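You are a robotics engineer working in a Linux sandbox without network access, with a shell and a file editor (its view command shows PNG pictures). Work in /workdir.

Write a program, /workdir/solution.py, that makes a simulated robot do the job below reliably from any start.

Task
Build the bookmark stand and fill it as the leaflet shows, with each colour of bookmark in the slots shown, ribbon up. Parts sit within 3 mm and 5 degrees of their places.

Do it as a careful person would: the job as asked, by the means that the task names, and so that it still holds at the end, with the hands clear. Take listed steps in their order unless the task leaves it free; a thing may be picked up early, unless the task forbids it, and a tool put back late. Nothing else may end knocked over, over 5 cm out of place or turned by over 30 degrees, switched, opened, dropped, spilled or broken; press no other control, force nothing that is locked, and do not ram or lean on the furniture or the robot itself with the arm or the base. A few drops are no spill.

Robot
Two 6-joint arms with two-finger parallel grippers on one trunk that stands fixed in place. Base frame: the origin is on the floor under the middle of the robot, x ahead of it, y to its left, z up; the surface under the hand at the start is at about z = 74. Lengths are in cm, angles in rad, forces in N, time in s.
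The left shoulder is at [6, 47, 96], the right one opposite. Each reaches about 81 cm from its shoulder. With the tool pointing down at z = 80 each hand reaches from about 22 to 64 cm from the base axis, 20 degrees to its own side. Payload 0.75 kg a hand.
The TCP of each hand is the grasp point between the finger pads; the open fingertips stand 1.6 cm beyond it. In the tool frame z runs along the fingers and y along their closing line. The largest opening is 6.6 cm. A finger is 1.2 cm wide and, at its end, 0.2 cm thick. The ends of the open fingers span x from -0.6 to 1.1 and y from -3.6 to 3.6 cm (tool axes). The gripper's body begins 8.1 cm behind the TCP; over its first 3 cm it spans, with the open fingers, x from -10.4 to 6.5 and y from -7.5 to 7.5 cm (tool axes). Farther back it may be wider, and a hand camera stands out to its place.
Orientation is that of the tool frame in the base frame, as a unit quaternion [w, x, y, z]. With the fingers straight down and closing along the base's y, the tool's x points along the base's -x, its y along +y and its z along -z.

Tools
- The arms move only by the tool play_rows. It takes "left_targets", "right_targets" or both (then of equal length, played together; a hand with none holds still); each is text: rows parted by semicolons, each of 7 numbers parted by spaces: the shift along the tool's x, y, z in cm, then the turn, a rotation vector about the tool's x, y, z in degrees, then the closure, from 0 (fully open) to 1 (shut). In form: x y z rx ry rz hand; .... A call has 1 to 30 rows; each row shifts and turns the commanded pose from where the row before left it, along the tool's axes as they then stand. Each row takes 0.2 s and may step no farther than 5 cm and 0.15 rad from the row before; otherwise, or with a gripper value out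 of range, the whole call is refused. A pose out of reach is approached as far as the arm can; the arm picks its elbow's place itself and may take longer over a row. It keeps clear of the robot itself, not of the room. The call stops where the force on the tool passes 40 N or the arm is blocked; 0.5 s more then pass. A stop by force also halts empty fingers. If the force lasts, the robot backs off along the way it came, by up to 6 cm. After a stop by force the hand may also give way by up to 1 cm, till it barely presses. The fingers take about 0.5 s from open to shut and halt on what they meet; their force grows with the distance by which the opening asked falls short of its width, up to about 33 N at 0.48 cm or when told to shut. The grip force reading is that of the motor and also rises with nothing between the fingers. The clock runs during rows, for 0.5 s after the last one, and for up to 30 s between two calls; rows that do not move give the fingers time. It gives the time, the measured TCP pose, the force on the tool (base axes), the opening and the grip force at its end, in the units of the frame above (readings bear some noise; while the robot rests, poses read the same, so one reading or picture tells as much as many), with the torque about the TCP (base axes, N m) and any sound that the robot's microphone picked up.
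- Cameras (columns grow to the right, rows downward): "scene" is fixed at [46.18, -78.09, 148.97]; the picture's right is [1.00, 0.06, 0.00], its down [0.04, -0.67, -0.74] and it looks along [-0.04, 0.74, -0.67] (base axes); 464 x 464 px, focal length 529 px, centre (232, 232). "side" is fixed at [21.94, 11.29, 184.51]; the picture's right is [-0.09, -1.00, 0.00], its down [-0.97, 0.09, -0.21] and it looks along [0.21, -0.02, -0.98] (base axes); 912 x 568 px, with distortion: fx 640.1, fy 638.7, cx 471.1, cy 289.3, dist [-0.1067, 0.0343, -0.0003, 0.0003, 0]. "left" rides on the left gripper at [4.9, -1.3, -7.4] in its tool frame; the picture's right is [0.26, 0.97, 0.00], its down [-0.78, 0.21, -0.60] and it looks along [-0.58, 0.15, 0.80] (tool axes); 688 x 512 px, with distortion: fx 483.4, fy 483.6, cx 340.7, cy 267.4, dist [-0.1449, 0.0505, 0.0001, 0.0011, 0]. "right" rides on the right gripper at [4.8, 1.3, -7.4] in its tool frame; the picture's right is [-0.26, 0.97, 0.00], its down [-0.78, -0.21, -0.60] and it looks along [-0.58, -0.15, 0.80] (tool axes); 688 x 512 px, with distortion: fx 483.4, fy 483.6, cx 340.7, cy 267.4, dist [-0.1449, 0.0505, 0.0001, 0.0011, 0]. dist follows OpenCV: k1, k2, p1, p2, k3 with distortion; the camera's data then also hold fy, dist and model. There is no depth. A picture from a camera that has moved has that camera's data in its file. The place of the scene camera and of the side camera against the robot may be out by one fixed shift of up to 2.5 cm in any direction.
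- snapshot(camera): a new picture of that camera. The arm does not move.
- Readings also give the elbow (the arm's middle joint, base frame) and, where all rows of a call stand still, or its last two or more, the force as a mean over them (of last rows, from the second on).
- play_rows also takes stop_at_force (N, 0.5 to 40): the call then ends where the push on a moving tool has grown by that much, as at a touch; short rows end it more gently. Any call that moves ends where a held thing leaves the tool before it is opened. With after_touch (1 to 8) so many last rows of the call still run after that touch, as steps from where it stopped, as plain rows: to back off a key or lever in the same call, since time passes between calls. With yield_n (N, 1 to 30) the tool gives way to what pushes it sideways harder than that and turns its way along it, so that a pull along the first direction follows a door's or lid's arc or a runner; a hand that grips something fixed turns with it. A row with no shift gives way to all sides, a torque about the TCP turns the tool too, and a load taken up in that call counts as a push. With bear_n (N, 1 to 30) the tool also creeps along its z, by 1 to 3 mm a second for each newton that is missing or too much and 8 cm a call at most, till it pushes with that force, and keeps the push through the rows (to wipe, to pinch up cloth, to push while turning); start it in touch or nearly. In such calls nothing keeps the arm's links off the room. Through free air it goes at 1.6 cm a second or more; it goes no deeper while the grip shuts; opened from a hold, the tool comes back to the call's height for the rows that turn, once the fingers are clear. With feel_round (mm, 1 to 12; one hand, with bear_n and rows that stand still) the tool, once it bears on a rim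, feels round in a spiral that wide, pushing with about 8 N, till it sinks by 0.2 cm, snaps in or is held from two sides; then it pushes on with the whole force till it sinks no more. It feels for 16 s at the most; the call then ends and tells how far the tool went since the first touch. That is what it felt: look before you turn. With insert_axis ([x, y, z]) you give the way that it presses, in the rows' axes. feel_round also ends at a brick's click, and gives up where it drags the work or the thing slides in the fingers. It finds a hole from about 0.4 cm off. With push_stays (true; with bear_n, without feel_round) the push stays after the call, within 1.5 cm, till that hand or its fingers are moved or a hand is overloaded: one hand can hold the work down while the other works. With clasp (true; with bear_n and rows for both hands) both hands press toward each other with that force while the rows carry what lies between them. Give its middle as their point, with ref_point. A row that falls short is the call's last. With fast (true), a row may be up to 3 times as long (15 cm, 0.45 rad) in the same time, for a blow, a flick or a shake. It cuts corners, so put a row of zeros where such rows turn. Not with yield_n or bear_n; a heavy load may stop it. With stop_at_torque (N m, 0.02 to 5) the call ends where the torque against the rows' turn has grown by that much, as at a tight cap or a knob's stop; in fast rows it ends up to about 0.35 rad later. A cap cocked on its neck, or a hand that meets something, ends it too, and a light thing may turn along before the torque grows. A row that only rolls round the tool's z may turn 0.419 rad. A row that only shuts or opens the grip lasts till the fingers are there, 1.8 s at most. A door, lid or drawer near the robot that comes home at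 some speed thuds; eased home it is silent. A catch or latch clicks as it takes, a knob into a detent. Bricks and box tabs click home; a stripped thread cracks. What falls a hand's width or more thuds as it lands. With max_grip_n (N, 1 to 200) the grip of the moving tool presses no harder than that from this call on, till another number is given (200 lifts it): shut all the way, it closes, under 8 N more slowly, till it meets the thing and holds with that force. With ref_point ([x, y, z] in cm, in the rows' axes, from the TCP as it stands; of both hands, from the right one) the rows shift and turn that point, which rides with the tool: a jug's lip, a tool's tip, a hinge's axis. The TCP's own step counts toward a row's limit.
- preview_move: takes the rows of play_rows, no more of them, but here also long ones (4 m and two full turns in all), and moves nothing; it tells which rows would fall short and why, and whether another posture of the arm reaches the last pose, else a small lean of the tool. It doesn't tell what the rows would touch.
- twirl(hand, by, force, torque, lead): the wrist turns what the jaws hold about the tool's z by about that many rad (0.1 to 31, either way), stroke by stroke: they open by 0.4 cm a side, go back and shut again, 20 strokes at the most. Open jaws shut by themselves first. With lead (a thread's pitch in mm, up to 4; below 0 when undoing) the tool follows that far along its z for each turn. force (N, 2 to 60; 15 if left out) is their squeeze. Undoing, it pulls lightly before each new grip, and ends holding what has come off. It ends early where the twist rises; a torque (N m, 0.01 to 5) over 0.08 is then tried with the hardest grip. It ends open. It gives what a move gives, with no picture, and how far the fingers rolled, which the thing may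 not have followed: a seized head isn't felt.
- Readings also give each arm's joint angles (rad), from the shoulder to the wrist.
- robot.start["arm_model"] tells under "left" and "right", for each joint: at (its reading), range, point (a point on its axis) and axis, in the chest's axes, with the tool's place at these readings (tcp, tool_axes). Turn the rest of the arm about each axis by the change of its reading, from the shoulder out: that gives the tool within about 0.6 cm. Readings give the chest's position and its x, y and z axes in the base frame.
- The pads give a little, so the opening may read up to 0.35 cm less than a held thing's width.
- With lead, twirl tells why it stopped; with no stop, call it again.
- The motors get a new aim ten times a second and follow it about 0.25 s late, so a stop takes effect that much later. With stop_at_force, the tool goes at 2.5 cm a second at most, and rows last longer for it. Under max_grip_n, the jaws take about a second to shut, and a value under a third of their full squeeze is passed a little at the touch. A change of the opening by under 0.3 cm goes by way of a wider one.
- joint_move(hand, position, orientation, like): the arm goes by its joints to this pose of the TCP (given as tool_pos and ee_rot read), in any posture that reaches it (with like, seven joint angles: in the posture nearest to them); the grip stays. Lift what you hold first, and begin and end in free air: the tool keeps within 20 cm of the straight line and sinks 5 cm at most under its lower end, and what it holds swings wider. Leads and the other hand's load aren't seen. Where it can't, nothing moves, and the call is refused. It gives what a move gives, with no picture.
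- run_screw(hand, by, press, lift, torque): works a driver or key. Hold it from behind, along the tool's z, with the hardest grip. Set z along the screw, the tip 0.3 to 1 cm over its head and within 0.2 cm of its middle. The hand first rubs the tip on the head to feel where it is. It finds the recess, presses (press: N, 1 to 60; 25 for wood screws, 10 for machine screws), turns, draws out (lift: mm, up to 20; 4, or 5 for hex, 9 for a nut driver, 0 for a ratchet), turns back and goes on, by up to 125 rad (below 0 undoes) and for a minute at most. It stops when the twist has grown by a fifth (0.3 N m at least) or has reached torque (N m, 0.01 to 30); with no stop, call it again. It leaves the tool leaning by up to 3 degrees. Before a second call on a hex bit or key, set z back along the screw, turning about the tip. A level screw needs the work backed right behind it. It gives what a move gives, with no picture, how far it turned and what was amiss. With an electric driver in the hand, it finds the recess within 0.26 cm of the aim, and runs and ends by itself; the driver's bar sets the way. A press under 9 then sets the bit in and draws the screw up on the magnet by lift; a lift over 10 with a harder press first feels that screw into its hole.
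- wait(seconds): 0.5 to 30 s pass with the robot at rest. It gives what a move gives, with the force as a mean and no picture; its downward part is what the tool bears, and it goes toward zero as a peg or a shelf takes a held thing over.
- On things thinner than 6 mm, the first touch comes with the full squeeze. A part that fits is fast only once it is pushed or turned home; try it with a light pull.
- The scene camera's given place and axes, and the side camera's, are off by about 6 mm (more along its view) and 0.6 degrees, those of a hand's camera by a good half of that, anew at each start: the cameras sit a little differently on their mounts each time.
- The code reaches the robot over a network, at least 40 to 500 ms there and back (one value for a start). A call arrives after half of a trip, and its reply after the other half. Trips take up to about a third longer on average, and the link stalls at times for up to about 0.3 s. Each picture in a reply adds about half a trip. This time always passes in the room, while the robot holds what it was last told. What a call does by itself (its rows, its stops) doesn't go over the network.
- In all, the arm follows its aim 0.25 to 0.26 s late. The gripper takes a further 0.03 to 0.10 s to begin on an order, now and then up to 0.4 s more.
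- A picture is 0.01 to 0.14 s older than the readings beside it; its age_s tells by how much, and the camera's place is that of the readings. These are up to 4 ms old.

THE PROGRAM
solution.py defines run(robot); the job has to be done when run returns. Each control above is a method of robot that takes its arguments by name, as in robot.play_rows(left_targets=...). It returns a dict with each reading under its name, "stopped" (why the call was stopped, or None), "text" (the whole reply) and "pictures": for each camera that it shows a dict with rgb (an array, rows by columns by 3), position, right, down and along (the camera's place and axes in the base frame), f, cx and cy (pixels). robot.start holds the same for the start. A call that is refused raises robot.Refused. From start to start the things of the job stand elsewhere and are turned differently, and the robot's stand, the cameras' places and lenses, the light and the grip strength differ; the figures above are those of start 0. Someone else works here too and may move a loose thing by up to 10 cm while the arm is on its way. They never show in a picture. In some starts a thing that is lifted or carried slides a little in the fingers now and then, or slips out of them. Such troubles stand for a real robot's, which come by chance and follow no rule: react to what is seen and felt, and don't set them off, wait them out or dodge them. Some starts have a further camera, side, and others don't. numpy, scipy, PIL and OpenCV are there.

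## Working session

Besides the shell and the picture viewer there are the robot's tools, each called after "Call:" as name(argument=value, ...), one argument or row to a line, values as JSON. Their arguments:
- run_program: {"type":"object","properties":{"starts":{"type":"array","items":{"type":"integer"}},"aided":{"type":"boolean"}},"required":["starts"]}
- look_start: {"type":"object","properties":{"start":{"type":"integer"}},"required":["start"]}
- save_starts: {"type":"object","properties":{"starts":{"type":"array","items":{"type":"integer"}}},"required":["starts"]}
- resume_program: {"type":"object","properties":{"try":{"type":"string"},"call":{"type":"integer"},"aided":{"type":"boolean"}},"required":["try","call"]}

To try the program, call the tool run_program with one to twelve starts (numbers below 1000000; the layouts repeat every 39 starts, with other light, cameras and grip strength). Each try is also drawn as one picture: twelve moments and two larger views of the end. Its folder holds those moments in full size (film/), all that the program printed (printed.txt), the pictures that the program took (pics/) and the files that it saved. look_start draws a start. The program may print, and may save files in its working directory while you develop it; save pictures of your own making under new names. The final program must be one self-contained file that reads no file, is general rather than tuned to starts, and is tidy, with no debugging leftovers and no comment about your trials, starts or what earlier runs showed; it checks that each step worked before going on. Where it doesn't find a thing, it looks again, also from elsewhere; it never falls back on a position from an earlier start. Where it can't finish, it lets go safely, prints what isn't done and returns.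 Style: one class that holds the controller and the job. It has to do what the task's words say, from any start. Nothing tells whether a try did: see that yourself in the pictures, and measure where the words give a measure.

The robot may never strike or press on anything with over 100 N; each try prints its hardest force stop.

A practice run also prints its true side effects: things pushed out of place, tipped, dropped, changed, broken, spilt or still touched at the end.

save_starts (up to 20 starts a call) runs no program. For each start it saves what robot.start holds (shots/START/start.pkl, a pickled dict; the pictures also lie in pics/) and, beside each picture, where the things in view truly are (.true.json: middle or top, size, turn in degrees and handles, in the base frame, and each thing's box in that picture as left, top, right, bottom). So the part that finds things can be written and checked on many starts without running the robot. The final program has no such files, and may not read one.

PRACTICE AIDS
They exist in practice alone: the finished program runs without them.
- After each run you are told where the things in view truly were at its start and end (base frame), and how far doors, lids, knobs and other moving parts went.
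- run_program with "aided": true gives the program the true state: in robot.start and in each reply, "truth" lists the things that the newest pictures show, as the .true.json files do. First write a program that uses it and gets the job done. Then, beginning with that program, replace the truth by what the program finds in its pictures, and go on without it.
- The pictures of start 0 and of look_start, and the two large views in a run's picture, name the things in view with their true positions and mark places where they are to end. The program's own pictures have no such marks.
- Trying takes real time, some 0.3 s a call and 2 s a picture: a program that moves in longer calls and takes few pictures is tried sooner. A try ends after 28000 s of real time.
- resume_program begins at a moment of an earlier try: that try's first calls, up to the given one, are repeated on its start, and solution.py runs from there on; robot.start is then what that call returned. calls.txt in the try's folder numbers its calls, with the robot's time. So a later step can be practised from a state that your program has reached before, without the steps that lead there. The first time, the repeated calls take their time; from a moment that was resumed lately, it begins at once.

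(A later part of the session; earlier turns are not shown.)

```bash
cd /workdir/dev; wc -l geo.py parts.py arm.py vis.py core.py plan.py find.py job.py; cat job.py
```

```text
   142 geo.py
   122 parts.py
   137 arm.py
   284 vis.py
   364 core.py
   134 plan.py
   176 find.py
   576 job.py
  1935 total
#---

    def survey(self):
        """Looks the table over from one place after another until all that is needed is found; tells whether it is."""
        def needed():
            return [name for name in self.missing() if name == "base" or not any(map(self.held, HANDS))]

        spots = [("left", 48, 34, 0), ("right", 50, -26, 0), ("left", 42, 4, -30), ("left", 32, 34, -20),
                 ("right", 42, -4, 40), ("right", 50, -40, 20), ("left", 30, 12, -60), ("left", 42, 50, 10),
                 ("right", 32, -20, 50), ("left", 54, 16, -20), ("right", 56, -14, 30), ("left", 26, 48, 30)]
        last_seen = [self.where(name)[:3, 3] for name in needed()]
        nearby = [(HANDS[int(y < 0)], x, y, heading) for heading in (None, 30, -30) for x, y, z in last_seen if z > 0]
        for hand, x, y, heading in 2 * (nearby + spots):
            if needed() and not self.held(hand):
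                self.look_at(hand, (x, y, TABLE + 2), 42, heading, 62)
        if needed():
            print(f"Cannot find: {', '.join(needed())}.")
        return not needed()

    # ------------------------------------------------------------ handling parts

    def strain_of(self, hand, poses, opening, *ignore):
        """A cost for gripping a part at these tool poses; infinite where the arm cannot or may not go."""
        margin = self.reach(hand, poses).min()
        if margin < 0:
            return np.inf
        balls = hand_balls(hand, opening)
        fingers = self.clearance(hand, poses, balls[:8], ignore, other=False).min()
        body = self.clearance(hand, poses, balls[8:], ignore, other=False).min()
        if fingers < -0.6 or body < 0.2:
            return np.inf
        return 150 * max(0.2 - margin, 0) ** 2 + 3 * max(0.2 - fingers, 0) + max(1.5 - body, 0)

    def upright(self, name):
        """The pose in which to take a thing. A bookmark that is drawn out leaning wedges in its slot."""
        pose = self.where(name)
        return flat(*pose[:3, 3], yaw_of(pose)) if name in BOOKMARKS else pose

    def choose_lean(self, hand, grasp):
        """Lets the hand lean a little sideways as it takes hold, where that helps its reach; gives the cost."""
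        least = np.inf
        for lean in sorted(range(-grasp.lean, grasp.lean + 1, 4), key=abs):
            levering = abs(lean) * grasp.width / 5
            if levering < least:
                tool = frame(grasp.point, turn("x", lean)) @ frame(-grasp.point) @ grasp.tool
                start = self.upright(grasp.name) @ tool
                poses = np.array([start, raised(start, 4)])
                cost = levering + self.strain_of(hand, poses, grasp.opening, grasp.name)
                if cost < least:
                    least, grasp.taking = cost, tool
        return least

    def choose_grasp(self, hand, grasps, places, lift):
        """The easiest of some ways to take a part and set it down at one of some places."""
        best = Record(cost=np.inf)
        depths = {grasp.name: self.where(grasp.name)[0, 3] * (grasp.name in BOOKMARKS) for grasp in grasps}
        for grasp in sorted(grasps, key=lambda grasp: grasp.cost):
            body, balls = self.nodes[grasp.name].shape, hand_balls(hand, grasp.opening)[8:]
            if grasp.cost > best.cost:
                break
            if (box_distance(apply(grasp.tool, balls[:, :3]), body.low, body.high) < balls[:, 3] + 0.3).any():
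                continue
            cost = grasp.cost + self.choose_lean(hand, grasp) + 0.5 * (depths[grasp.name] - min(depths.values()))
            cost += 5 * self.misses.count((grasp.name, *grasp.point[:2]))
            if cost > best.cost:
                continue
            for index, place in enumerate(places):
                end = np.array([place @ grasp.tool, raised(place @ grasp.tool, lift)])
                whole = cost + self.strain_of(hand, end, grasp.release, grasp.name, "back board")
                if whole < best.cost:
                    best = Record(**{**vars(grasp), "cost": whole, "place": index})
        if best.cost == np.inf:
            raise Trouble(f"the {hand} arm has no way to take {' or '.join(depths)} to its place")
        self.note("grasp", best.name, best.cost, best.point, int(np.degrees(np.arcsin(-best.tool[2, 0])).round()), yaw_of(places[best.place] @ best.tool @ frame(rotation=DOWN)), 57.3 * norm(untwist(inv(best.tool) @ best.taking)[3:]))
        return best

    def height_over(self, grasp):
        """How far a thing stands out above the point where it is pinched."""
        rotation = self.where(grasp.name)[:3, :3]
        return ((self.nodes[grasp.name].shape.points - grasp.point) @ rotation[2]).max()

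    def reach_for(self, hand, grasp):
        """Closes the fingers on a thing, guided by the hand's camera."""
        name, tips, top = grasp.name, FINGERTIP[None], self.height_over(grasp)

        def goal(height, aim=1.0):
            return raised(self.upright(name) @ frame(aim * grasp.offset) @ grasp.taking, height)

        def look_again():
            self.look(hand, name)
            if not self.known(name) or separation(expected, goal(0)) > 3:
                raise Trouble(f"the {name} has moved")

        expected = goal(0)
        self.travel(hand, goal(max(top + 1.5, TABLE + 11 - apply(expected, FINGERTIP)[2])))
        look_again()
        if self.clearance(hand, goal(top + 1.5)[None], ignore=[name])[0] < 1:
            self.grip(hand, grasp.opening)
        for _ in range(3):
            if self.miss(hand, goal(top + 1.5), tips) > 0.6:
                self.move(hand, goal(top + 1.5), speed=2.0)
                look_again()
        self.grip(hand, grasp.opening)
        for aim in (1.15, 1.55, 0.75):
            if grasp.offset.any():
                self.move(hand, goal(top + 0.4, aim))
                self.settle(hand, goal(top + 0.4, aim), tips)
            self.move(hand, goal(0, aim), speed=1.2, learn=not grasp.offset.any())
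            self.note("at grasp", inv(goal(0)) @ self.where(hand))
            if not grasp.offset.any() or (self.where(hand) - goal(0))[2, 3] < top - 0.3:
                break
            self.move(hand, raised(self.where(hand), 1.5), learn=False)
            self.loosen(name, NUDGE)
            look_again()
        self.settle(hand, goal(0, aim), tips, 0.2 if top > 1 else 0.1)
        width = self.grip(hand, 0, max_grip_n=FULL_GRIP)
        self.note("width", width, inv(goal(0)) @ self.where(hand))
        if not max(0.12, grasp.width - 0.35) < width < grasp.width + 0.25:
            self.grip(hand, grasp.opening)
            self.move(hand, goal(top + 2))
            self.loosen(name, SETTLING)
            self.misses.append((name, *grasp.point[:2]))
            raise Trouble(f"the fingers missed the {name}")
        grasp.places = [(self.nodes[name].parent, self.nodes[name].pose)]
        turned = inv(grasp.tool)[:3, :3]
        point = apply(self.relative(name, hand), grasp.point) * (1, 0, 1)
        self.add(name, hand, frame(point - turned @ grasp.point, turned), self.play_in_grip(grasp))
        self.arms[hand].grasp = grasp

    def play_in_grip(self, grasp):
        about_tips = adjoint(frame(grasp.point))
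        return about_tips @ spread(0.15, 0.03, 0.15, 0.3 if grasp.name in BOOKMARKS else 1.5, 1.2, 0.6) @ about_tips.T

    def pick_up(self, hand, grasp):
        """Lifts a thing off what it stands in. A bookmark is held lightly till it is out, so that it cannot wedge."""
        support = self.nodes[grasp.name].parent
        self.reach_for(hand, grasp)
        start = self.where(hand)
        self.move(hand, raised(start, 3.5), speed=1.0, max_grip_n=LIGHT_GRIP if grasp.name in BOOKMARKS else FULL_GRIP)
        self.grip(hand, 0, max_grip_n=FULL_GRIP)
        if support:
            self.loosen(support, NUDGE)
            if support == "holder" and self.came_along(hand, support, start):
                self.move(hand, start, speed=0.5, learn=False)
                self.let_go(hand, support)
                self.loosen(support, 16 * NUDGE)
                self.add(grasp.name, *grasp.places[0], SETTLING)
                raise Trouble(f"the {support} came up with the {grasp.name}")

    def came_along(self, hand, support, start):
        """Whether the hand's camera sees a support better where it would hang than where it stood."""
        view, slack = self.snap(hand), spread(0.15, 0.15, 0.3, 2, 2, 0.5)
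        hanging = self.relative(hand, view.camera) @ inv(start) @ self.where(support)
        fits = [self.try_fit(view, support, slack, together=True, start=pose) for pose in (None, hanging)]
        stayed, lifted = (fit.edges * fit.colour if fit else 0 for fit in fits)
        self.note("support", support, stayed, lifted)
        return lifted > max(1.2 * stayed, 0.25)

    def let_go(self, hand, parent, way=(0, 0, 1)):
        """Opens just enough, backs off and opens fully."""
        grasp = self.arms[hand].grasp
        self.attach(grasp.name, parent, SETTLING)
        self.nodes[grasp.name].tumbled = False
        self.grip(hand, grasp.release)
        self.move(hand, frame(np.multiply(way, max(self.height_over(grasp) + 1.2, 4))) @ self.where(hand), speed=1.5)
        self.grip(hand, WIDEST)

    def views_of(self, eye, step, stay=True, avoid=()):
        """Yields pictures of a step's place: from where the eye is, if it is to stay, then from elsewhere."""
        marks = [*(leading_points(step.part) + (0, 0, step.gates[0] + 0.5)),
                 (0, 0, 12 if step.part in BOOKMARKS else 2)]
        for aside in [None] * stay + list(step.asides):
            if aside is None:
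                view = self.look(eye)
            else:
                stand = self.where("base")
                heading = yaw_of(stand) + 90 + (aside if eye == "right" else -aside)
                view = self.look_at(eye, apply(stand @ step.pose, marks), 28, heading, 34 + aside / 10, avoid)
            if view and self.known("base"):
                yield view

    def watch(self, hand, step, stay=True):
        """Measures the held part against the stand with the other hand's camera."""
        grasp = self.arms[hand].grasp
        end = self.where("base") @ step.slant @ step.pose @ self.relative(hand, grasp.name)
        for view in self.views_of(OTHER[hand], step, stay, [end]):
            if self.sees(view, grasp.name, 4 * self.play_in_grip(grasp)):
                return
            self.doubt_arms(JOINT_DOUBT / 6)
        raise Trouble(f"the {grasp.name} and its place cannot be seen")

    def doubt_arms(self, doubt):
        for hand in HANDS:
            self.loosen(hand + " joints", doubt)

    def after_contact(self, hand, step):
        """Measures anew, since the stand may have slid and the part may have shifted in the fingers."""
        self.loosen("base", NUDGE)
        self.loosen(step.part, self.play_in_grip(self.arms[hand].grasp))
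        self.watch(hand, step)

    def staging(self, hand, pose):
        """A tool pose near another, with room all round and a straight way on."""
        shifts = np.array(list(product((0, -1.5, 1.5), (0, -1.5, 1.5), (1.6, 2.6, 3.8))))
        poses = frames(shifts @ self.where("base")[:3, :3].T, np.eye(3)) @ pose
        free = np.minimum(self.clearance(hand, poses, other=False), 1.4) - 0.1 * norm(shifts, axis=1)
        free += [min(self.clearance(hand, between(first, pose, (0.3, 0.6)), other=False).min(), 0.5) for first in poses]
        return poses[np.argmax(free - 9 * (self.reach(hand, poses) < 0))]

    def insert(self, hand, step):
        """Lines the held part up over its place, watched by the other hand, and lowers it in."""
        name, arm, depth = step.part, self.arms[hand], step.gates[0]
        slack = 4 * self.play_in_grip(arm.grasp)

        def goal(height, lead=(0, 0, 0)):
            return frame(lead) @ self.where("base") @ raised(step.slant @ step.pose, height) @ self.relative(hand, name)

        def tips():
            return apply(self.relative(name, hand), leading_points(name))

        def height():
            return self.misfit(step)[:, 2].max()

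        def passes(gate):
            """The arm drifts about as much as the fit allows, so it may take several light tries, each aimed off."""
            lead = np.zeros(3)
            for attempt in range(4):
                if attempt or height() > gate + 0.7:
                    self.move(hand, goal(gate + 0.4, lead), speed=0.4, learn=False)
                if attempt and (name in BOOKMARKS or attempt % 2 == 0):
                    self.after_contact(hand, step)
                    self.sees(self.look(hand), name, slack)
                self.settle(hand, goal(gate + 0.35, lead), tips(), 0.17)
                self.note("settled", self.misfit(step).ravel(), lead)
                self.move(hand, goal(gate - 0.45, lead), speed=0.3, learn=False)
                self.note("entry", gate, self.misfit(step).ravel(), self.reading[hand + "_contact_force"])
                if height() > gate - 0.3 and np.abs(self.misfit(step)[:, :2]).max() < 0.2:
                    self.play(hand, [raised(arm.command, -0.3)] * 2)
                self.after_contact(hand, step)
                self.note("seen", self.misfit(step).ravel())
                if height() < gate - 0.2:
                    return True
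                if norm(self.misfit(step) - (0, 0, gate), axis=1).max() > 1.2:
                    break
                if height() > gate + 0.25:  # it was stopped, so it is lower than it seems
                    self.nodes[name].pose = self.nodes[name].pose @ frame((0, 0, gate - height()))
                lead -= (apply(self.where(hand), tips()) - apply(goal(0), tips())).mean(0) * (0.5, 0.5, 0)
            return False

        def seats():
            self.move(hand, goal(-0.15), speed=0.4, learn=False)
            self.note("down", self.misfit(step).ravel(), self.reading[hand + "_contact_force"])
            self.after_contact(hand, step)
            self.note("seen", self.misfit(step).ravel())
            return np.abs(self.misfit(step)).max() < min(step.gates[-1] - 0.4, 0.6)

        self.travel(hand, self.staging(hand, goal(depth + 0.6)))
        for _ in range(4):
            self.loosen(name, slack)
            self.watch(hand, step, stay=False)
            self.sees(self.look(hand), name, slack)
            self.note("in hand", arm.grasp.tool @ self.relative(name, hand))
            self.move(hand, goal(depth + 0.6), speed=1.0)
            self.watch(hand, step)
            self.sees(self.look(hand), name, slack)
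            self.note("hover", self.misfit(step).ravel(), np.sqrt(np.diag(self.doubt_of(name, "base"))) * (1, 1, 1, 57, 57, 57))
            if all(passes(gate) for gate in step.gates) and seats():
                return
            way_out = depth + 0.8 - self.misfit(step)[:, 2].min()
            self.move(hand, raised(self.where(hand), way_out), speed=0.6, learn=False)
< truncated lines 280-303 >
... are from their places."""
        points = leading_points(step.part)
        place = step.slant @ step.pose if self.nodes[step.part].parent in HANDS else step.pose
        return apply(inv(place) @ self.relative(step.part, "base"), points) - points

    def sits(self, step):
        """Whether a part is in its place. A bookmark's foot cannot be seen there, but its slot leaves it no play."""
        misfit = norm(self.misfit(step) * ((0.6, 0.6, 1) if step.part in BOOKMARKS else 1), axis=1).max()
        return misfit < 0.3 and abs(self.lean_of(step)) < 8

    def take_part(self, hand, step):
        """Picks up the part for a step, unless it has fallen into its place."""
        places = [step.pose] if step.kind in ("side", "sign") else [step.pose, step.pose @ HALF_TURN]
        if step.part:
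            step.pose = min(places, key=lambda place: separation(place, self.relative(step.part, "base")))
            if self.sits(step):
                return
        used, cramped = [other.part for other in self.steps], step.label == "back rail"
        names = [step.part] if step.part else [name for name in self.things() if name not in used and (
            name.startswith(step.kind) or self.nodes[name].shape.colour == step.kind)]
        grasps = [grasp for name in names for grasp in grasps_of(name) if grasp.point[2] >= 1 or not cramped]
        grasp = self.choose_grasp(hand, grasps, self.where("base") @ step.slant @ places, step.gates[0] + 2.2)
        if cramped:
            grasp.release = grasp.width + 0.35
        self.pick_up(hand, grasp)
        step.part, step.pose = grasp.name, places[grasp.place]
        grasp.places.append(("base", step.pose))

    def fit_part(self, step):
        """One step of the leaflet: takes a part unless it is in hand, puts it in and checks it."""
        hand = "right" if step.kind in PALETTE else "left"
        if not self.held(hand):
            self.right_rails()
            self.take_part(hand, step)
        if self.held(hand):
            self.insert(hand, step)
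            self.let_go(hand, "base")
            node, drop = self.nodes[step.part], untwist(inv(step.slant @ step.pose) @ step.pose)
            node.pose = node.pose @ twist(drop)
            self.loosen(step.part, np.outer(drop, drop) / 3)
        self.confirm(OTHER[hand], step)

    def lean_of(self, step):
        """By how many degrees a step's part leans toward the back of the stand."""
        return np.degrees(np.arcsin(self.relative(step.part, "base")[1, 2]))

    def offset_of(self, step):
        """How far the middle of a step's part is from its place."""
        body = self.nodes[step.part].shape
        middle = (body.low.min(0) + body.high.max(0)) / 2
        return norm(apply(self.relative(step.part, "base"), middle) - apply(step.pose, middle))

    def straighten(self, step):
        """Sets a leaning bookmark upright.

        At full lean its foot is against the far wall of the slot. Nudged just past upright, it rests on that wall.
        """
        name, way = step.part, np.sign(self.lean_of(step))
        hand, yaw = ("left", 180) if step.pose[0, 3] < 0 else ("right", 0)
        rail = min(RAILS, key=lambda rail: abs(self.relative(rail, "base")[1, 3] - step.pose[1, 3]))

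        def over_slot():
            line = self.relative(rail, "base")
            x, _, z = step.pose[:3, 3]
            return self.where("base") @ frame((x, line[1, 3] + (x - line[0, 3]) * line[1, 0] / line[0, 0], z + 13.3))

        def goal(aside, height=0.0):
            return over_slot() @ frame((0, way * aside, height), facing(yaw, -15)) @ frame(-FINGERTIP)

        top, tips = abs(np.radians(self.lean_of(step))) * 13.5, FINGERTIP[None]
        self.grip(hand, 1.5)
        self.travel(hand, goal(top, 6))
        self.move(hand, goal(top, 2.5))
        self.settle(hand, goal(top, 2.5), tips, 0.2)
        self.move(hand, goal(top), *([goal(1.6)] if top < 0.85 else []), goal(0.2), speed=0.7)
        self.look(hand)
        if not self.known("base"):
            raise Trouble("the stand has moved")
        self.move(hand, goal(-0.3), speed=0.2, learn=False)
        self.settle(hand, goal(-0.3), tips, 0.12)
        self.grip(hand, 0.45, max_grip_n=LIGHT_GRIP)
        self.note("nudge", name, self.lean_of(step), way * apply(inv(over_slot()) @ self.where(hand), FINGERTIP)[1], self.reading[hand + "_opening"], apply(inv(over_slot()) @ self.where(hand), FINGERTIP)[2], self.steps.index(step) - 6)
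        self.grip(hand, 2.2, max_grip_n=FULL_GRIP)
        self.move(hand, goal(0, 6), speed=2.0)

    def inspect(self):
        """Looks at the stand from both ends and checks that every part is still in its place."""
        points = apply(self.where("base"), [(0, -2.2, 19), (0, 3.4, 22), (0, -6, 6)])
        heading, verdicts = yaw_of(self.where("base")) + 90, {step.part: [] for step in self.steps}
        for hand, aside in (("left", -55), ("right", 55)):
            self.grip(hand, WIDEST)
            view = self.look_at(hand, points, 34, heading + aside, 40)
            for name in verdicts.keys() & (view.fits if view else ()):
                if view.fits[name].amount > 30:
                    verdicts[name].append(self.sees(view, name, SETTLING))
        if not self.known("base"):
            raise Trouble("the stand has moved")
        for step in self.steps:
            step.done = any(verdicts[step.part] or [True]) and self.sits(step)

    def tidy_bookmarks(self):
        """Straightens the bookmarks that have tipped too far from their places, the back row first."""
        self.inspect()
        for limit in np.linspace(0.22, 0.28, 14):
            self.note("offsets", np.array([self.offset_of(step) for step in self.steps]))
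            self.note("leans", np.array([self.lean_of(step) for step in self.steps[6:]]))
            leaning = [step for step in self.steps[::-1] if step.done and step.part in BOOKMARKS
                       and self.offset_of(step) > limit and abs(self.lean_of(step)) > 0.6]
            if not leaning:
                break
            for step in leaning:
                self.straighten(step)
            self.inspect()

    # ------------------------------------------------------------ bringing the base within reach

    def slide_path(self, start, goal, ignore):
        """Poses along which the base can slide to a goal, and how clear of other things it stays."""
        outline = self.nodes["base"].shape.probes * (1, 1, 0) + (0, 0, 0.4)
        first = np.array([*start[:2, 3], yaw_of(start)])
        last = np.array([*goal[:2, 3], first[2] + wrap(yaw_of(goal) - first[2])])
        parts = np.linspace(0, 1, 21)[:, None]
        best = (-np.inf, None)
        for attempt in range(80):
            bow = (first + last) / 2 + self.rng.normal(size=3) * (10, 10, 40) * min(attempt / 20, 1)
            spots = (1 - parts) ** 2 * first + 2 * parts * (1 - parts) * bow + parts ** 2 * last
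            poses = frames(spots * (1, 1, 0) + (0, 0, TABLE), turn("z", spots[:, 2:]))
            points = outline @ poses[:, :3, :3].transpose(0, 2, 1) + poses[:, None, :3, 3]
            free = self.distances(points, [*self.family("base"), *ignore], table=False).clip(max=points[..., 0] - 19)
            spare = (free.min(1) - np.minimum(1.5, free[0].min() - 0.3 + 2 * parts[:, 0])).min()
            best = max(best, (spare, poses), key=lambda item: item[0])
            if spare >= 0:
                break
        return best

    def park(self, name, zone, roll=0):
        """Lays a rail aside, out of a zone given by points. Rolled far enough, it tips onto its next face."""
        body = self.nodes[name].shape
        probes = body.probes * (1, 1, 0) + (0, 0, 0.4)
        spots = [flat(x, y, TABLE, yaw) for x, y, yaw in product(range(22, 42, 2), range(24, 58, 4), range(0, 180, 30))]
        spots += [self.where("rack") @ frame((0, y, 0.8)) for y in (-4, -6.5, -9)]
        scores = []
        for spot in spots:
            points, ignore = apply(spot, probes), [name] if spot[2, 3] < TABLE + 0.4 else [name, "rack"]
            free = min(self.distances(points, ignore, table=False).min(), cdist(points, zone).min() - 2)
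            scores.append(min(free, 2.4 + free / 8) - 0.1 * max(norm(spot[:2, 3] - (42, 34)), 9))
        places = [spots[index] @ half @ tipped(body, roll)
                  for index in np.argsort(scores)[::-1][:20 if roll else 3] for half in (np.eye(4), HALF_TURN)]
        grasps = [grasp for grasp in grasps_of(name) if grasp.point[2] == 1 or not roll]
        grasp = self.choose_grasp("left", grasps, places, 4)
        self.pick_up("left", grasp)
        end = places[grasp.place] @ self.relative("left", name)
        self.travel("left", raised(end, 4))
        self.move("left", end, speed=0.8, learn=False)
        self.let_go("left", None, places[grasp.place][:3, 2])

    def right_rails(self):
        """Rolls a rail that has fallen over until its slots are on top."""
        for name in 4 * RAILS:
            roll = self.nodes[name].shape.roll
            if roll:
                self.note("roll", name, roll, self.where(name))
                self.park(name, apply(self.where("base"), self.nodes["base"].shape.probes), -52 * np.sign(roll))
                self.lose(name)
                if not self.survey():
                    raise Trouble(f"the {name} has rolled away")
        if any(self.nodes[name].shape.roll for name in RAILS):
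            raise Trouble("a rail does not come upright")

    def bring_base(self):
        """Slides the base, pinched by the wall outside a slot, to where both arms can work on it."""
        self.right_rails()
        start, best = self.where("base"), Record(cost=np.inf)
        for goal in (WORKPLACE, WORKPLACE @ HALF_TURN):
            spare, path = self.slide_path(start, goal, RAILS)
            for hand, grasp in product(HANDS, grasps_of("base")):
                cost = grasp.cost - 4 * min(spare, 0) + abs(wrap(yaw_of(goal) - yaw_of(start))) / 60
                if cost < best.cost:
                    poses = np.array([raised(start, 3), *path, raised(goal, 4)]) @ grasp.tool
                    cost += self.strain_of(hand, poses, grasp.opening, "base", *RAILS)
                if cost < best.cost:
                    best = Record(**{**vars(grasp), "cost": cost, "hand": hand, "path": path, "spare": spare})
        if best.cost == np.inf:
            raise Trouble("the base is out of reach")
        self.note("slide", best.hand, best.cost, best.spare)
        zone = np.vstack([apply(pose, self.nodes["base"].shape.probes) for pose in best.path])
        for name in RAILS:
            if cdist(apply(self.where(name), self.nodes[name].shape.probes), zone).min() < 2.5:
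                self.park(name, zone)
                self.look("left")
        hand = best.hand
        self.reach_for(hand, best)
        path = best.path @ self.relative(hand, "base")
        path[:, 2, 3] = self.where(hand)[2, 3]
        try:
            self.make_way(OTHER[hand], path[::4])
            self.glide(hand, np.array([self.where(hand), *path[2:]]), 1.3)
            self.move(hand, self.where(hand), learn=False)
        finally:
            self.let_go(hand, None)
            pose = self.where("base")
            self.add("base", None, flat(*pose[:2, 3], TABLE, wrap(yaw_of(pose) + 90, 180) - 90), 16 * NUDGE + FLATNESS)
        self.look_at(hand, pose[:3, 3], 32)
        if not self.base_in_place():
            raise Trouble("the base has not arrived")

    def base_in_place(self):
        offset = inv(WORKPLACE) @ self.where("base")
        return self.known("base") and norm(offset[:2, 3]) < 3 and abs(yaw_of(offset)) < 7

    def make_way(self, hand, poses):
        """Sends a hand home if it stands near any of these poses of the other."""
        other = OTHER[hand]
        if self.arm_gap(hand, *arm_balls(self.links[other], poses, self.load_balls(other))).min() < 4:
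            self.travel(hand, HOME[hand])

    # ------------------------------------------------------------ the job

    def put_down(self, hand):
        """Sets what a hand holds on a free spot of the table."""
        name = self.held(hand)
        points = apply(self.where(name), self.nodes[name].shape.points[::5])
        shifts = self.rng.uniform((-20, -30, 0), (20, 30, 0), (300, 3)) + (0, 0, TABLE + 0.1 - points[:, 2].min())
        poses, points = frames(shifts, np.eye(3)) @ self.where(hand), points + shifts[:, None]
        free = self.distances(points, table=False).min(1)
        barred = (self.reach(hand, poses) < 0.05) | (self.clearance(hand, raised(poses, 4), other=False) < 2)
        goal = poses[np.argmax(free - 99 * barred)]
        self.travel(hand, raised(goal, 4))
        self.move(hand, goal, speed=0.8, learn=False)
        self.let_go(hand, None)
        self.lose(name)

    def back_off(self, keep):
        """Lifts both hands clear and empties them, except of the parts to keep."""
        for hand in HANDS:
            if self.clearance(hand, self.where(hand)[None], other=False)[0] < 1:
                self.move(hand, raised(self.where(hand), 4), speed=1.0, learn=False)
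            if not self.held(hand):
                self.grip(hand, WIDEST)
            elif self.held(hand) not in keep:
                self.put_down(hand)

    def retire(self):
        self.back_off(keep=())
        for hand in HANDS:
            self.travel(hand, HOME[hand])

    def persist(self, action, *arguments):
        """Tries a piece of the job up to six times, first looking for what is missing; tells whether it worked.

        A part stays in the hand between tries. Only a rail can be laid down and taken anew, and at times it is.
        """
        self.note("STEP", arguments[0].label if arguments else action.__name__)
        for attempt in range(6):
            try:
                if attempt:
                    self.back_off(keep=[step.part for step in self.steps if step.kind != "rail" or attempt % 2])
                if action != self.retire and not self.survey():
                    return False
                action(*arguments)
                return True
            except (Trouble, self.robot.Refused, np.linalg.LinAlgError) as trouble:
                print(f"Trouble: {trouble}.")
                self.note("TROUBLE", str(trouble))
        return False

    def work(self):
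        for hand in HANDS:
            self.calibrate_camera(hand, self.snap(hand))
        if self.persist(self.sort_bookmarks) and self.persist(self.bring_base):
            self.build()
        self.persist(self.retire)
        undone = [step.label for step in self.steps if not step.done]
        print(f"Not in place: {', '.join(undone)}." if undone else "The stand is built and filled.")
        self.note("DONE", undone)

    def build(self):
        if all(step.done or self.persist(self.fit_part, step) for step in self.steps):
            self.persist(self.tidy_bookmarks)


def run(robot):
    BookmarkStand(robot).work()
```

```bash
cd /workdir/dev; sed -n 278,306p job.py; cat find.py
```

```text
        seen = False
        for view in self.views_of(eye, step):
            if self.sees(view, step.part, 4 * SETTLING):
                seen = True
                self.note("PLACED", step.label, inv(step.pose) @ self.relative(step.part, "base"))
                if self.sits(step):
                    lean = untwist(inv(step.pose) @ self.relative(step.part, "base")) * (0, 0, 0, 1, 0, 0)
                    self.add(step.part, "base", step.pose @ twist(lean * (step.part in BOOKMARKS)), SEATED)
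                    step.done = True
                    return
            self.loosen(step.part, SETTLING)
        if not seen or step.kind == "rail" and np.abs(self.misfit(step)).max() > 2:
            self.lose(step.part)
        raise Trouble(f"the {step.label} does not sit in its place")

    def misfit(self, step):
        """How far the leading points of a step's part are from their places."""
        points = leading_points(step.part)
        place = step.slant @ step.pose if self.nodes[step.part].parent in HANDS else step.pose
        return apply(inv(place) @ self.relative(step.part, "base"), points) - points

    def sits(self, step):
        """Whether a part is in its place. A bookmark's foot cannot be seen there, but its slot leaves it no play."""
        misfit = norm(self.misfit(step) * ((0.6, 0.6, 1) if step.part in BOOKMARKS else 1), axis=1).max()
        return misfit < 0.3 and abs(self.lean_of(step)) < 8

    def take_part(self, hand, step):
        """Picks up the part for a step, unless it has fallen into its place."""
        places = [step.pose] if step.kind in ("side", "sign") else [step.pose, step.pose @ HALF_TURN]
#---

    # ------------------------------------------------------------ finding things

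    def lay_out_kit(self):
        """Enters the things of the kit; the rack, the holder and the loose parts are yet to be found."""
        self.add("rack", None, np.eye(4), ROUGH, rack_shape())
        for name, x in (("side 1", -7.2), ("side 2", 7.2)):
            self.add(name, "rack", flat(x, 9.4, 3.8), spread(0.1, 0.06, 0.06, 1, 0.5, 0.4), side_shape())
        for name, y, height, colour in (("sign", 0.8, 4.0, "rose"), ("back board", 5.0, 5.6, "sky")):
            self.add(name, "rack", flat(0, y, 0.8), spread(0.2, 0.06, 0.03, 1.5, 0.1, 0.3),
                     shape(*notched(0.2, height, 1.0), colour))
        self.add("holder", None, np.eye(4), ROUGH, holder_shape())
        for index, name in enumerate(BOOKMARKS):
            self.add(name, "holder", flat((index % 4 - 1.5) * 5.8, 9 * (index // 4) - 4.5, 1.0),
                     spread(0.08, 0.06, 0.03, 1.5, 0.4, 0.8), bookmark_shape(" ".join(PALETTE)))
        self.add("base", None, np.eye(4), ROUGH, base_shape())
        for name in RAILS:
            self.add(name, None, np.eye(4), ROUGH, rail_shape())
        for name in ("rack", "holder", "base", *RAILS):
            self.nodes[name].lost = True

    def missing(self):
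        return [name for name, node in self.nodes.items() if node.lost]

    def guesses(self, view, name):
        """Poses and shapes that a search by colour suggests for a thing. A fallen rail may lie anyhow, on anything."""
        node, last_place = self.nodes[name], self.where(name)
        bodies, heights, tilts, count = [node.shape], [0.4 * (name in RAILS)], [np.eye(4)], 3
        if node.tumbled:
            bodies = [rolled(rail_shape(), roll) for roll in (0, 90, 180, -90)]
            heights, tilts, count = [0.4, 2, 3.8, 5.6], [tipped(node.shape, roll) for roll in (0, -30, 30)], 1
        taken = np.zeros_like(view.covered)
        for other in self.things():
            body = self.nodes[other].shape
            if other in RAILS or body.colour != "white" and not node.tumbled:
                paint(taken, view, apply(self.relative(other, view.camera), body.points))
        members = [(self.nodes[member].shape, self.relative(member, name)) for member in self.family(name)]
        poses = [last_place] if last_place[2, 3] > 0 else []
        for height in heights:
            rest = flat(0, 0, TABLE + height)
            spots = search_colours(view, self.where(view.camera), taken, members, rest, self.rng, count)
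            if last_place[2, 3] > 0:  # a thing that looks alike from both sides keeps the way it was taken to face
                spots = [spot @ HALF_TURN if spot[:3, 0] @ last_place[:3, 0] < 0 else spot for spot in spots]
            poses += [spot @ tilt for spot, tilt in product(spots, tilts)]
        return product(poses, bodies)

    def suppose(self, name, pose, body, view):
        """Puts a thing where a search by colour saw it, which tells nothing along the line of sight."""
        lying = (1.2, 9, 7) if self.nodes[name].tumbled else (0.4, 3, 1.5) if name in RAILS else (0.02, 0.05, 0.05)
        self.add(name, None, pose, spread(30, 30, *lying, 90), body)
        eye = self.relative(view.camera, name)[:3, 3]
        toward_eye = adjoint(twist((0, 0, 0, np.arctan2(eye[1], eye[2]) * self.nodes[name].tumbled, 0, 0)))
        self.absorb(toward_eye @ self.sensitivity(name, view.camera), inv(spread(1, 0.8, 1e4, 1e4, 1e4, 3)), JITTER)

    def discover(self, view, name):
        """Searches a picture for a thing and what rides on it."""
        node, last_place, doubt, found = self.nodes[name], self.where(name), self.doubt.copy(), []
        twins = [self.relative(rail, view.camera) for rail in RAILS if name in RAILS and self.known(rail)]
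        match = 0.28 if self.family(name)[1:] else 0.55
        for pose, body in self.guesses(view, name):
            self.suppose(name, pose, body, view)
            fit = None
            for _ in range(2):
                fit = self.try_fit(view, name, ROUGH, together=True, start=fit and fit.pose)
                self.note("cand", name + "/%d" % body.roll, pose[2, 3], pose, fit)
                if not fit or any(norm((inv(twin) @ fit.pose)[:3, 3] * (0.1, 1, 1)) < 1.5 for twin in twins):
                    break
                whole = fit.share > 0.7 and fit.amount > 70 and fit.weakest > 0.55 if node.tumbled else fit.share > 0.45
                level = (self.where(view.camera) @ fit.pose)[2, 2] > 0.66
                if fit.good and whole and level and fit.edges * fit.colour > match:
                    found.append((fit.edges * fit.colour * fit.share, pose, body, fit))
                if fit.edges > 0.8 or fit.colour < 0.35:
                    break
        node.pose, node.lost, self.doubt = last_place, True, doubt
        if found:
            _, pose, body, fit = max(found, key=lambda item: item[0])
            self.suppose(name, pose, body, view)
            self.correct(name, view.camera, fit.pose, fit.information, ROUGH)
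            self.update(view, self.family(name))
            if name == "rack" and "room" not in self.nodes:
                self.add("room", None, flat(*self.where("rack")[:3, 3], -90), JITTER)

    def refit(self, view, name, slack):
        """Looks for a thing farther round its place; tells whether it is there."""
        for scale in (1, 9):
            fit = self.try_fit(view, name, scale * slack + ROUGH, together=True)
            if fit and fit.good and (fit.weakest > 0.3 or self.nodes[name].shape.colour == "blue"):
                self.note("refit", name, inv(self.relative(name, view.camera)) @ fit.pose, fit.edges, fit.weakest)
                self.loosen(name, scale * slack)
                self.correct(name, view.camera, fit.pose, fit.information, ROUGH)
                self.update(view, self.family(name))
                return True
        return False

    def sees(self, view, name, slack):
        """Whether a picture shows a thing at its place or near it."""
        fit = view.fits.get(name)
        return bool(fit) and (fit.good or fit.amount > 30 and self.refit(view, name, slack))

    def find_ends(self, view, name):
        """A rail's edges also fit a slot or two farther on, so its estimate is slid to where its colour ends."""
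        body, pose, old = self.nodes[name].shape, self.relative(name, view.camera), view.fits[name]
        points = apply(pose, np.array(list(product(np.linspace(-23, 23, 350), (-0.9, 0.9), (0.3, 1.9)))))
        others, pixels = self.scene(view, [name]), project(view, points)
        plain = in_picture(view, pixels) & (pick(view.covered, pixels) == 0) & ~hidden(points, others)
        plain &= ~hidden(9 * points, [other for other in others if other[0].colour == body.colour])
        votes, shifts = 2 * likeness(pick(view.chroma, pixels[plain]), body.colour) - 1, np.linspace(-10, 10, 41)
        poses = [pose @ frame((shift, 0, 0)) for shift in shifts]
        scores = [votes @ hidden(9 * points[plain], [(body, slid)]) for slid in poses] - 4 * np.abs(shifts)
        if scores.max() > max(scores[len(scores) // 2] + 8 * np.sign(old.weakest - 0.4), 0):
            best, slack = np.argmax(scores), spread(0.5, 0.1, 0.1, 0.5, 0.5, 0.5)
            fit = self.try_fit(view, name, slack, start=poses[best])
            self.note("ends", name, shifts[best], scores[20], scores[best], np.array([old.edges, old.colour, old.weakest]), fit and np.array([fit.good, fit.edges, fit.colour, fit.weakest]))
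            if fit and fit.good and fit.edges * fit.colour * fit.weakest > 1.2 * old.edges * old.colour * old.weakest:
                self.nodes[name].pose = self.nodes[name].pose @ frame((shifts[best], 0, 0))
                self.loosen(name, slack)
                self.update(view, [name])

    def count_colours(self, view):
        """Adds up, for each bookmark in the holder, how much of it shows each colour."""
        if not any(fit.good for name, fit in view.fits.items() if name in self.family("holder")):
            return
        for name in self.family("holder")[1:]:
            body, pose = self.nodes[name].shape, self.relative(name, view.camera)
            inside = np.zeros_like(view.covered)
            paint(inside, view, apply(pose, box_corners(body.low[0], body.high[0])))
            inside = cv2.erode(inside, np.ones((7, 7))) > view.covered
            points = apply(pose, surface_points(body, 400, self.rng))
            pixels = project(view, points[~hidden(points, self.scene(view))])
            chroma = pick(view.chroma, pixels[in_picture(view, pixels) & pick(inside, pixels)])
            self.votes[BOOKMARKS.index(name)] += [likeness(chroma * (1, 1, 0), colour) @ (1 - chroma[:, 2])
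                                                  for colour in PALETTE]

    def sort_bookmarks(self):
        """Names the bookmarks' colours, two of each, looking from more sides while two could be mistaken."""
        for heading, pitch in ((0, 45), (50, 35), (-50, 35), (100, 50), (-100, 50), (140, 60), (-140, 60)):
            self.look_at("right", apply(self.where("holder"), (0, 0, 8)), 36 - abs(heading) / 10, heading, pitch)
            shares = self.votes / (self.votes.sum(1, keepdims=True) + 20)
            colours = linear_sum_assignment(np.tile(shares, 2), maximize=True)[1] % len(PALETTE)
            leads = shares[range(len(colours)), colours][:, None] - shares[:, colours]
            for name, colour in zip(BOOKMARKS, colours):
                self.nodes[name].shape.colour = PALETTE[colour]
            self.note("colours", heading, colours, shares[range(8), colours])
            if (leads + leads.T)[colours[:, None] != colours].min() > 0.5:
                return

    def look(self, hand, sought=None):
        """Takes a picture, corrects the estimate with it and searches it for what has moved or is missing.

        A thing counts as moved if much of its outline is amiss; the one sought, unless most of it is in place.
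        """
        for name in BOOKMARKS:
            if self.nodes[name].parent == "base":
                self.loosen(name, SWAY)
        view = self.update(self.snap(hand))
        for name in self.things():
            fits = [view.fits[member] for member in self.family(name) if member in view.fits]
            found = sum(fit.amount for fit in fits if fit.good)
            amiss = sum(fit.amount for fit in fits if not fit.good and not fit.faint)
            if self.nodes[name].parent is None and amiss >= (found if sought in self.family(name) else 70 + 3 * found):
                self.nodes[name].lost = not self.refit(view, name, spread(0.5, 0.5, 0.01, 0.02, 0.02, 2))
        for name in self.missing():
            self.discover(view, name)
        for name in RAILS:
            if name in view.fits and self.known(name) and self.nodes[name].parent in (None, OTHER[hand]):
                self.find_ends(view, name)
        self.count_colours(view)
        return view

    def look_at(self, hand, points, distance, heading=None, pitch=55, avoid=()):
        pose = self.viewpoint(hand, np.array(points, float, ndmin=2), distance, heading, pitch, avoid)
        if pose is None:
            return None
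        self.travel(hand, pose)
        return self.look(hand)
```

```bash
cd /workdir/runs; for s in 152 153; do echo == $s; cat 042_start$s/printed.txt; ls 042_start$s; ls 042_start$s/pics | wc -l; tail -5 042_start$s/calls.txt | cut -c1-200; done; cat ../dev/d20.py; cat ../dev/rep.py; cat ../dev/build.py
```

```text
== 152
Trouble: the side 2 has moved.
Trouble: the side 2 has moved.
Not in place: right side, left side, front rail, sign.
calls.txt
film
film.png
pics
printed.txt
solution.py
448
919 1959.1 s snapshot
920 1961.3 s play_rows
921 1962.9 s play_rows
922 1967.0 s play_rows
923 1971.5 s play_rows
== 153
Not in place: right side.
calls.txt
film
film.png
pics
printed.txt
solution.py
424
710 1143.5 s snapshot
711 1145.4 s play_rows
712 1146.6 s play_rows
713 1150.5 s play_rows
714 1154.7 s play_rows
# replay of a final run's pictures (036_91)
from rep import *
import json
from PIL import Image
def pic(r,n):
    f=glob.glob(rundir(r)+'/pics/%03d_*t.png'%n)[0];p=json.load(open(f[:-3]+'json'));p['rgb']=np.array(Image.open(f).convert('RGB'));return f[:-4].split('_')[-1],p
if __name__=='__main__':
  Rep.loud=False;ims=[]
  for seed in range(int(sys.argv[1])):
    s,_,_=load('037_91',1);s.rng=np.random.default_rng(seed)
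    for n in (1,2,5,9,11,14,17,19,34,37,53,56,59):
        h,p=pic('036_91',n);s.robot.pics[h]=p
        if n<3: ok=s.calibrate_camera(h,s.snap(h));print('cal',ok,end=' ');continue
        if n==34: s.add('base',None,WORKPLACE,16*NUDGE+FLATNESS)
        if n==53:
            s2,_,_=load('037_91',[m for m in nums('037_91') if m>38][0]);s.set_angles('left',forward(s2.links['left'],s2.arms['left'].angles)[0]);s.reading=s2.reading
            nm=s2.held('left');s.add(nm,'left',s2.nodes[nm].pose,s2.doubt[s2.nodes[nm].block,s2.nodes[nm].block])
            v=s.snap(h);pr=s.relative('base',v.camera);D=s.doubt_of('base',v.camera)
            if seed==0: ims.append(overlay(s,v,p['rgb']))
        v=s.look(h)
        if seed==0 or n==53: print(n,h,fits(v),'yaw %.0f'%yaw_of(s.where('base')),np.degrees(s.arms[h].offsets))
        if seed==0 and n in(9,11,53): ims.append(overlay(s,v,p['rgb']))
        if n==53: e=untwist(inv(pr)@s.relative('base',v.camera));print('   maha %.1f'%np.sqrt(e@inv(D)@e),e*(1,1,1,57,57,57),np.sqrt(np.diag(D))*(1,1,1,57,57,57))
  save(grid(ims,2))
from show import *
import pickle,glob,sys,os
np.set_printoptions(linewidth=200,suppress=True,precision=2,legacy='1.25')
_st=pickle.load(open('/workdir/shots/0/start.pkl','rb'));_s0=BookmarkStand(Fake(_st))
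class Rep(BookmarkStand):
    loud=True
    def note(s,*a):
        if not s.loud: return
        if a[0]=='cand': f=a[4];a=(a[0],a[1],'%.2f'%a[2],a[3][:2,3],'%.0f'%yaw_of(a[3]),f and 'e%.2f c%.2f sh%.2f su%.1f a%.0f w%.2f'%(f.edges,f.colour,f.share,f.surprise,f.amount,f.weakest))
        print(*a)
def rundir(r): return sorted(glob.glob('/workdir/runs/%s'%(r if '_' in r else '*_start'+r).replace('_s','_s').replace('_start','_').replace('_','_start')))[-1]
def nums(r): return [int(f[-8:-4]) for f in sorted(glob.glob(rundir(r)+'/st/*.pkl'))]
def restore(s,d):
    s.misses=[];vars(s).update(d)
    for n,v in s.nodes.items():
        if v.shape: v.shape=Record(**{**vars(_s0.nodes[n].shape),'colour':v.shape})
        if getattr(v,'roll',0): v.shape=rolled(v.shape,v.roll)
        v.tumbled=getattr(v,'tumbled',False) or n in RAILS and getattr(v,'fallen',False) or n in RAILS and bool(os.environ.get('FALLEN'))
def load(r,n):
    hand,d,p,truth=pickle.load(open(rundir(r)+'/st/%04d.pkl'%n,'rb'));p['rgb']=cv2.imdecode(p['rgb'],1)
    s=Rep.__new__(Rep);restore(s,pickle.loads(d));s.robot=Fake(_st);s.robot.pics[hand]=p;s.truth=truth
    return s,hand,p
def fits(v): return '; '.join('%s%s %.2f/%.2f/%.0f'%('' if f.good else '!',n.replace('bookmark ','bm'),f.edges,f.colour,f.amount) for n,f in v.fits.items())
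if __name__=='__main__':
    ims=[];k=float(os.environ.get('K',.8));Rep.loud=bool(os.environ.get('V'))
    for a in sys.argv[1:]:
        if ':' in a: r,a=a.split(':')
        n=min(nums(r),key=lambda m:abs(m-int(a)));s,hand,p=load(r,n)
        v=s.snap(hand) if os.environ.get('PRIOR') else s.look(hand)
        if Rep.loud: print(n,hand,fits(v))
        im=p['rgb'][::-1,::-1].copy() if os.environ.get('RAW') else overlay(s,v,p['rgb'],max(1,k));cv2.putText(im,'%s:%d %s'%(r,n,hand[0]),(5,22),0,.7,(0,255,255),2);ims.append(im)
    save(grid(ims,min(len(ims),int(os.environ.get('C',2)))),k=min(1,k))
def moves(r):
    f=open(rundir(r)+'/moves.pkl','rb');out=[]
    while 1:
        try: out.append(pickle.load(f))
        except EOFError: return out
"""build.py [tail.py]  -> dev/sol.py (library) and solution.py (= library + tail); 'final' strips dev lines"""
import sys,os,re
D='/workdir/dev/'
s=open(D+'geo.py').read()
for f in ['parts','arm','vis','core','plan','find','job']:
    if os.path.exists(D+f+'.py'):
        t=open(D+f+'.py').read().split('#---\n',1)[1]
        s+=t if t.startswith('\n') else '\n\n'+t
open(D+'sol.py','w').write(s)
if sys.argv[1:]==['final']:
    s=''.join(l for l in s.splitlines(True) if '#DEV' not in l and 'self.note(' not in l)
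    s=re.sub(r'\n\n\n(    \S)',r'\n\n\1',s)
    open('/workdir/solution.py','w').write(s)
elif sys.argv[1:]:
    open('/workdir/solution.py','w').write(s+''.join('\n\n'+open(D+f).read().split('#---\n',1)[-1] for f in ['hook.py']+[a for a in sys.argv[1:] if a!='dev']))
```

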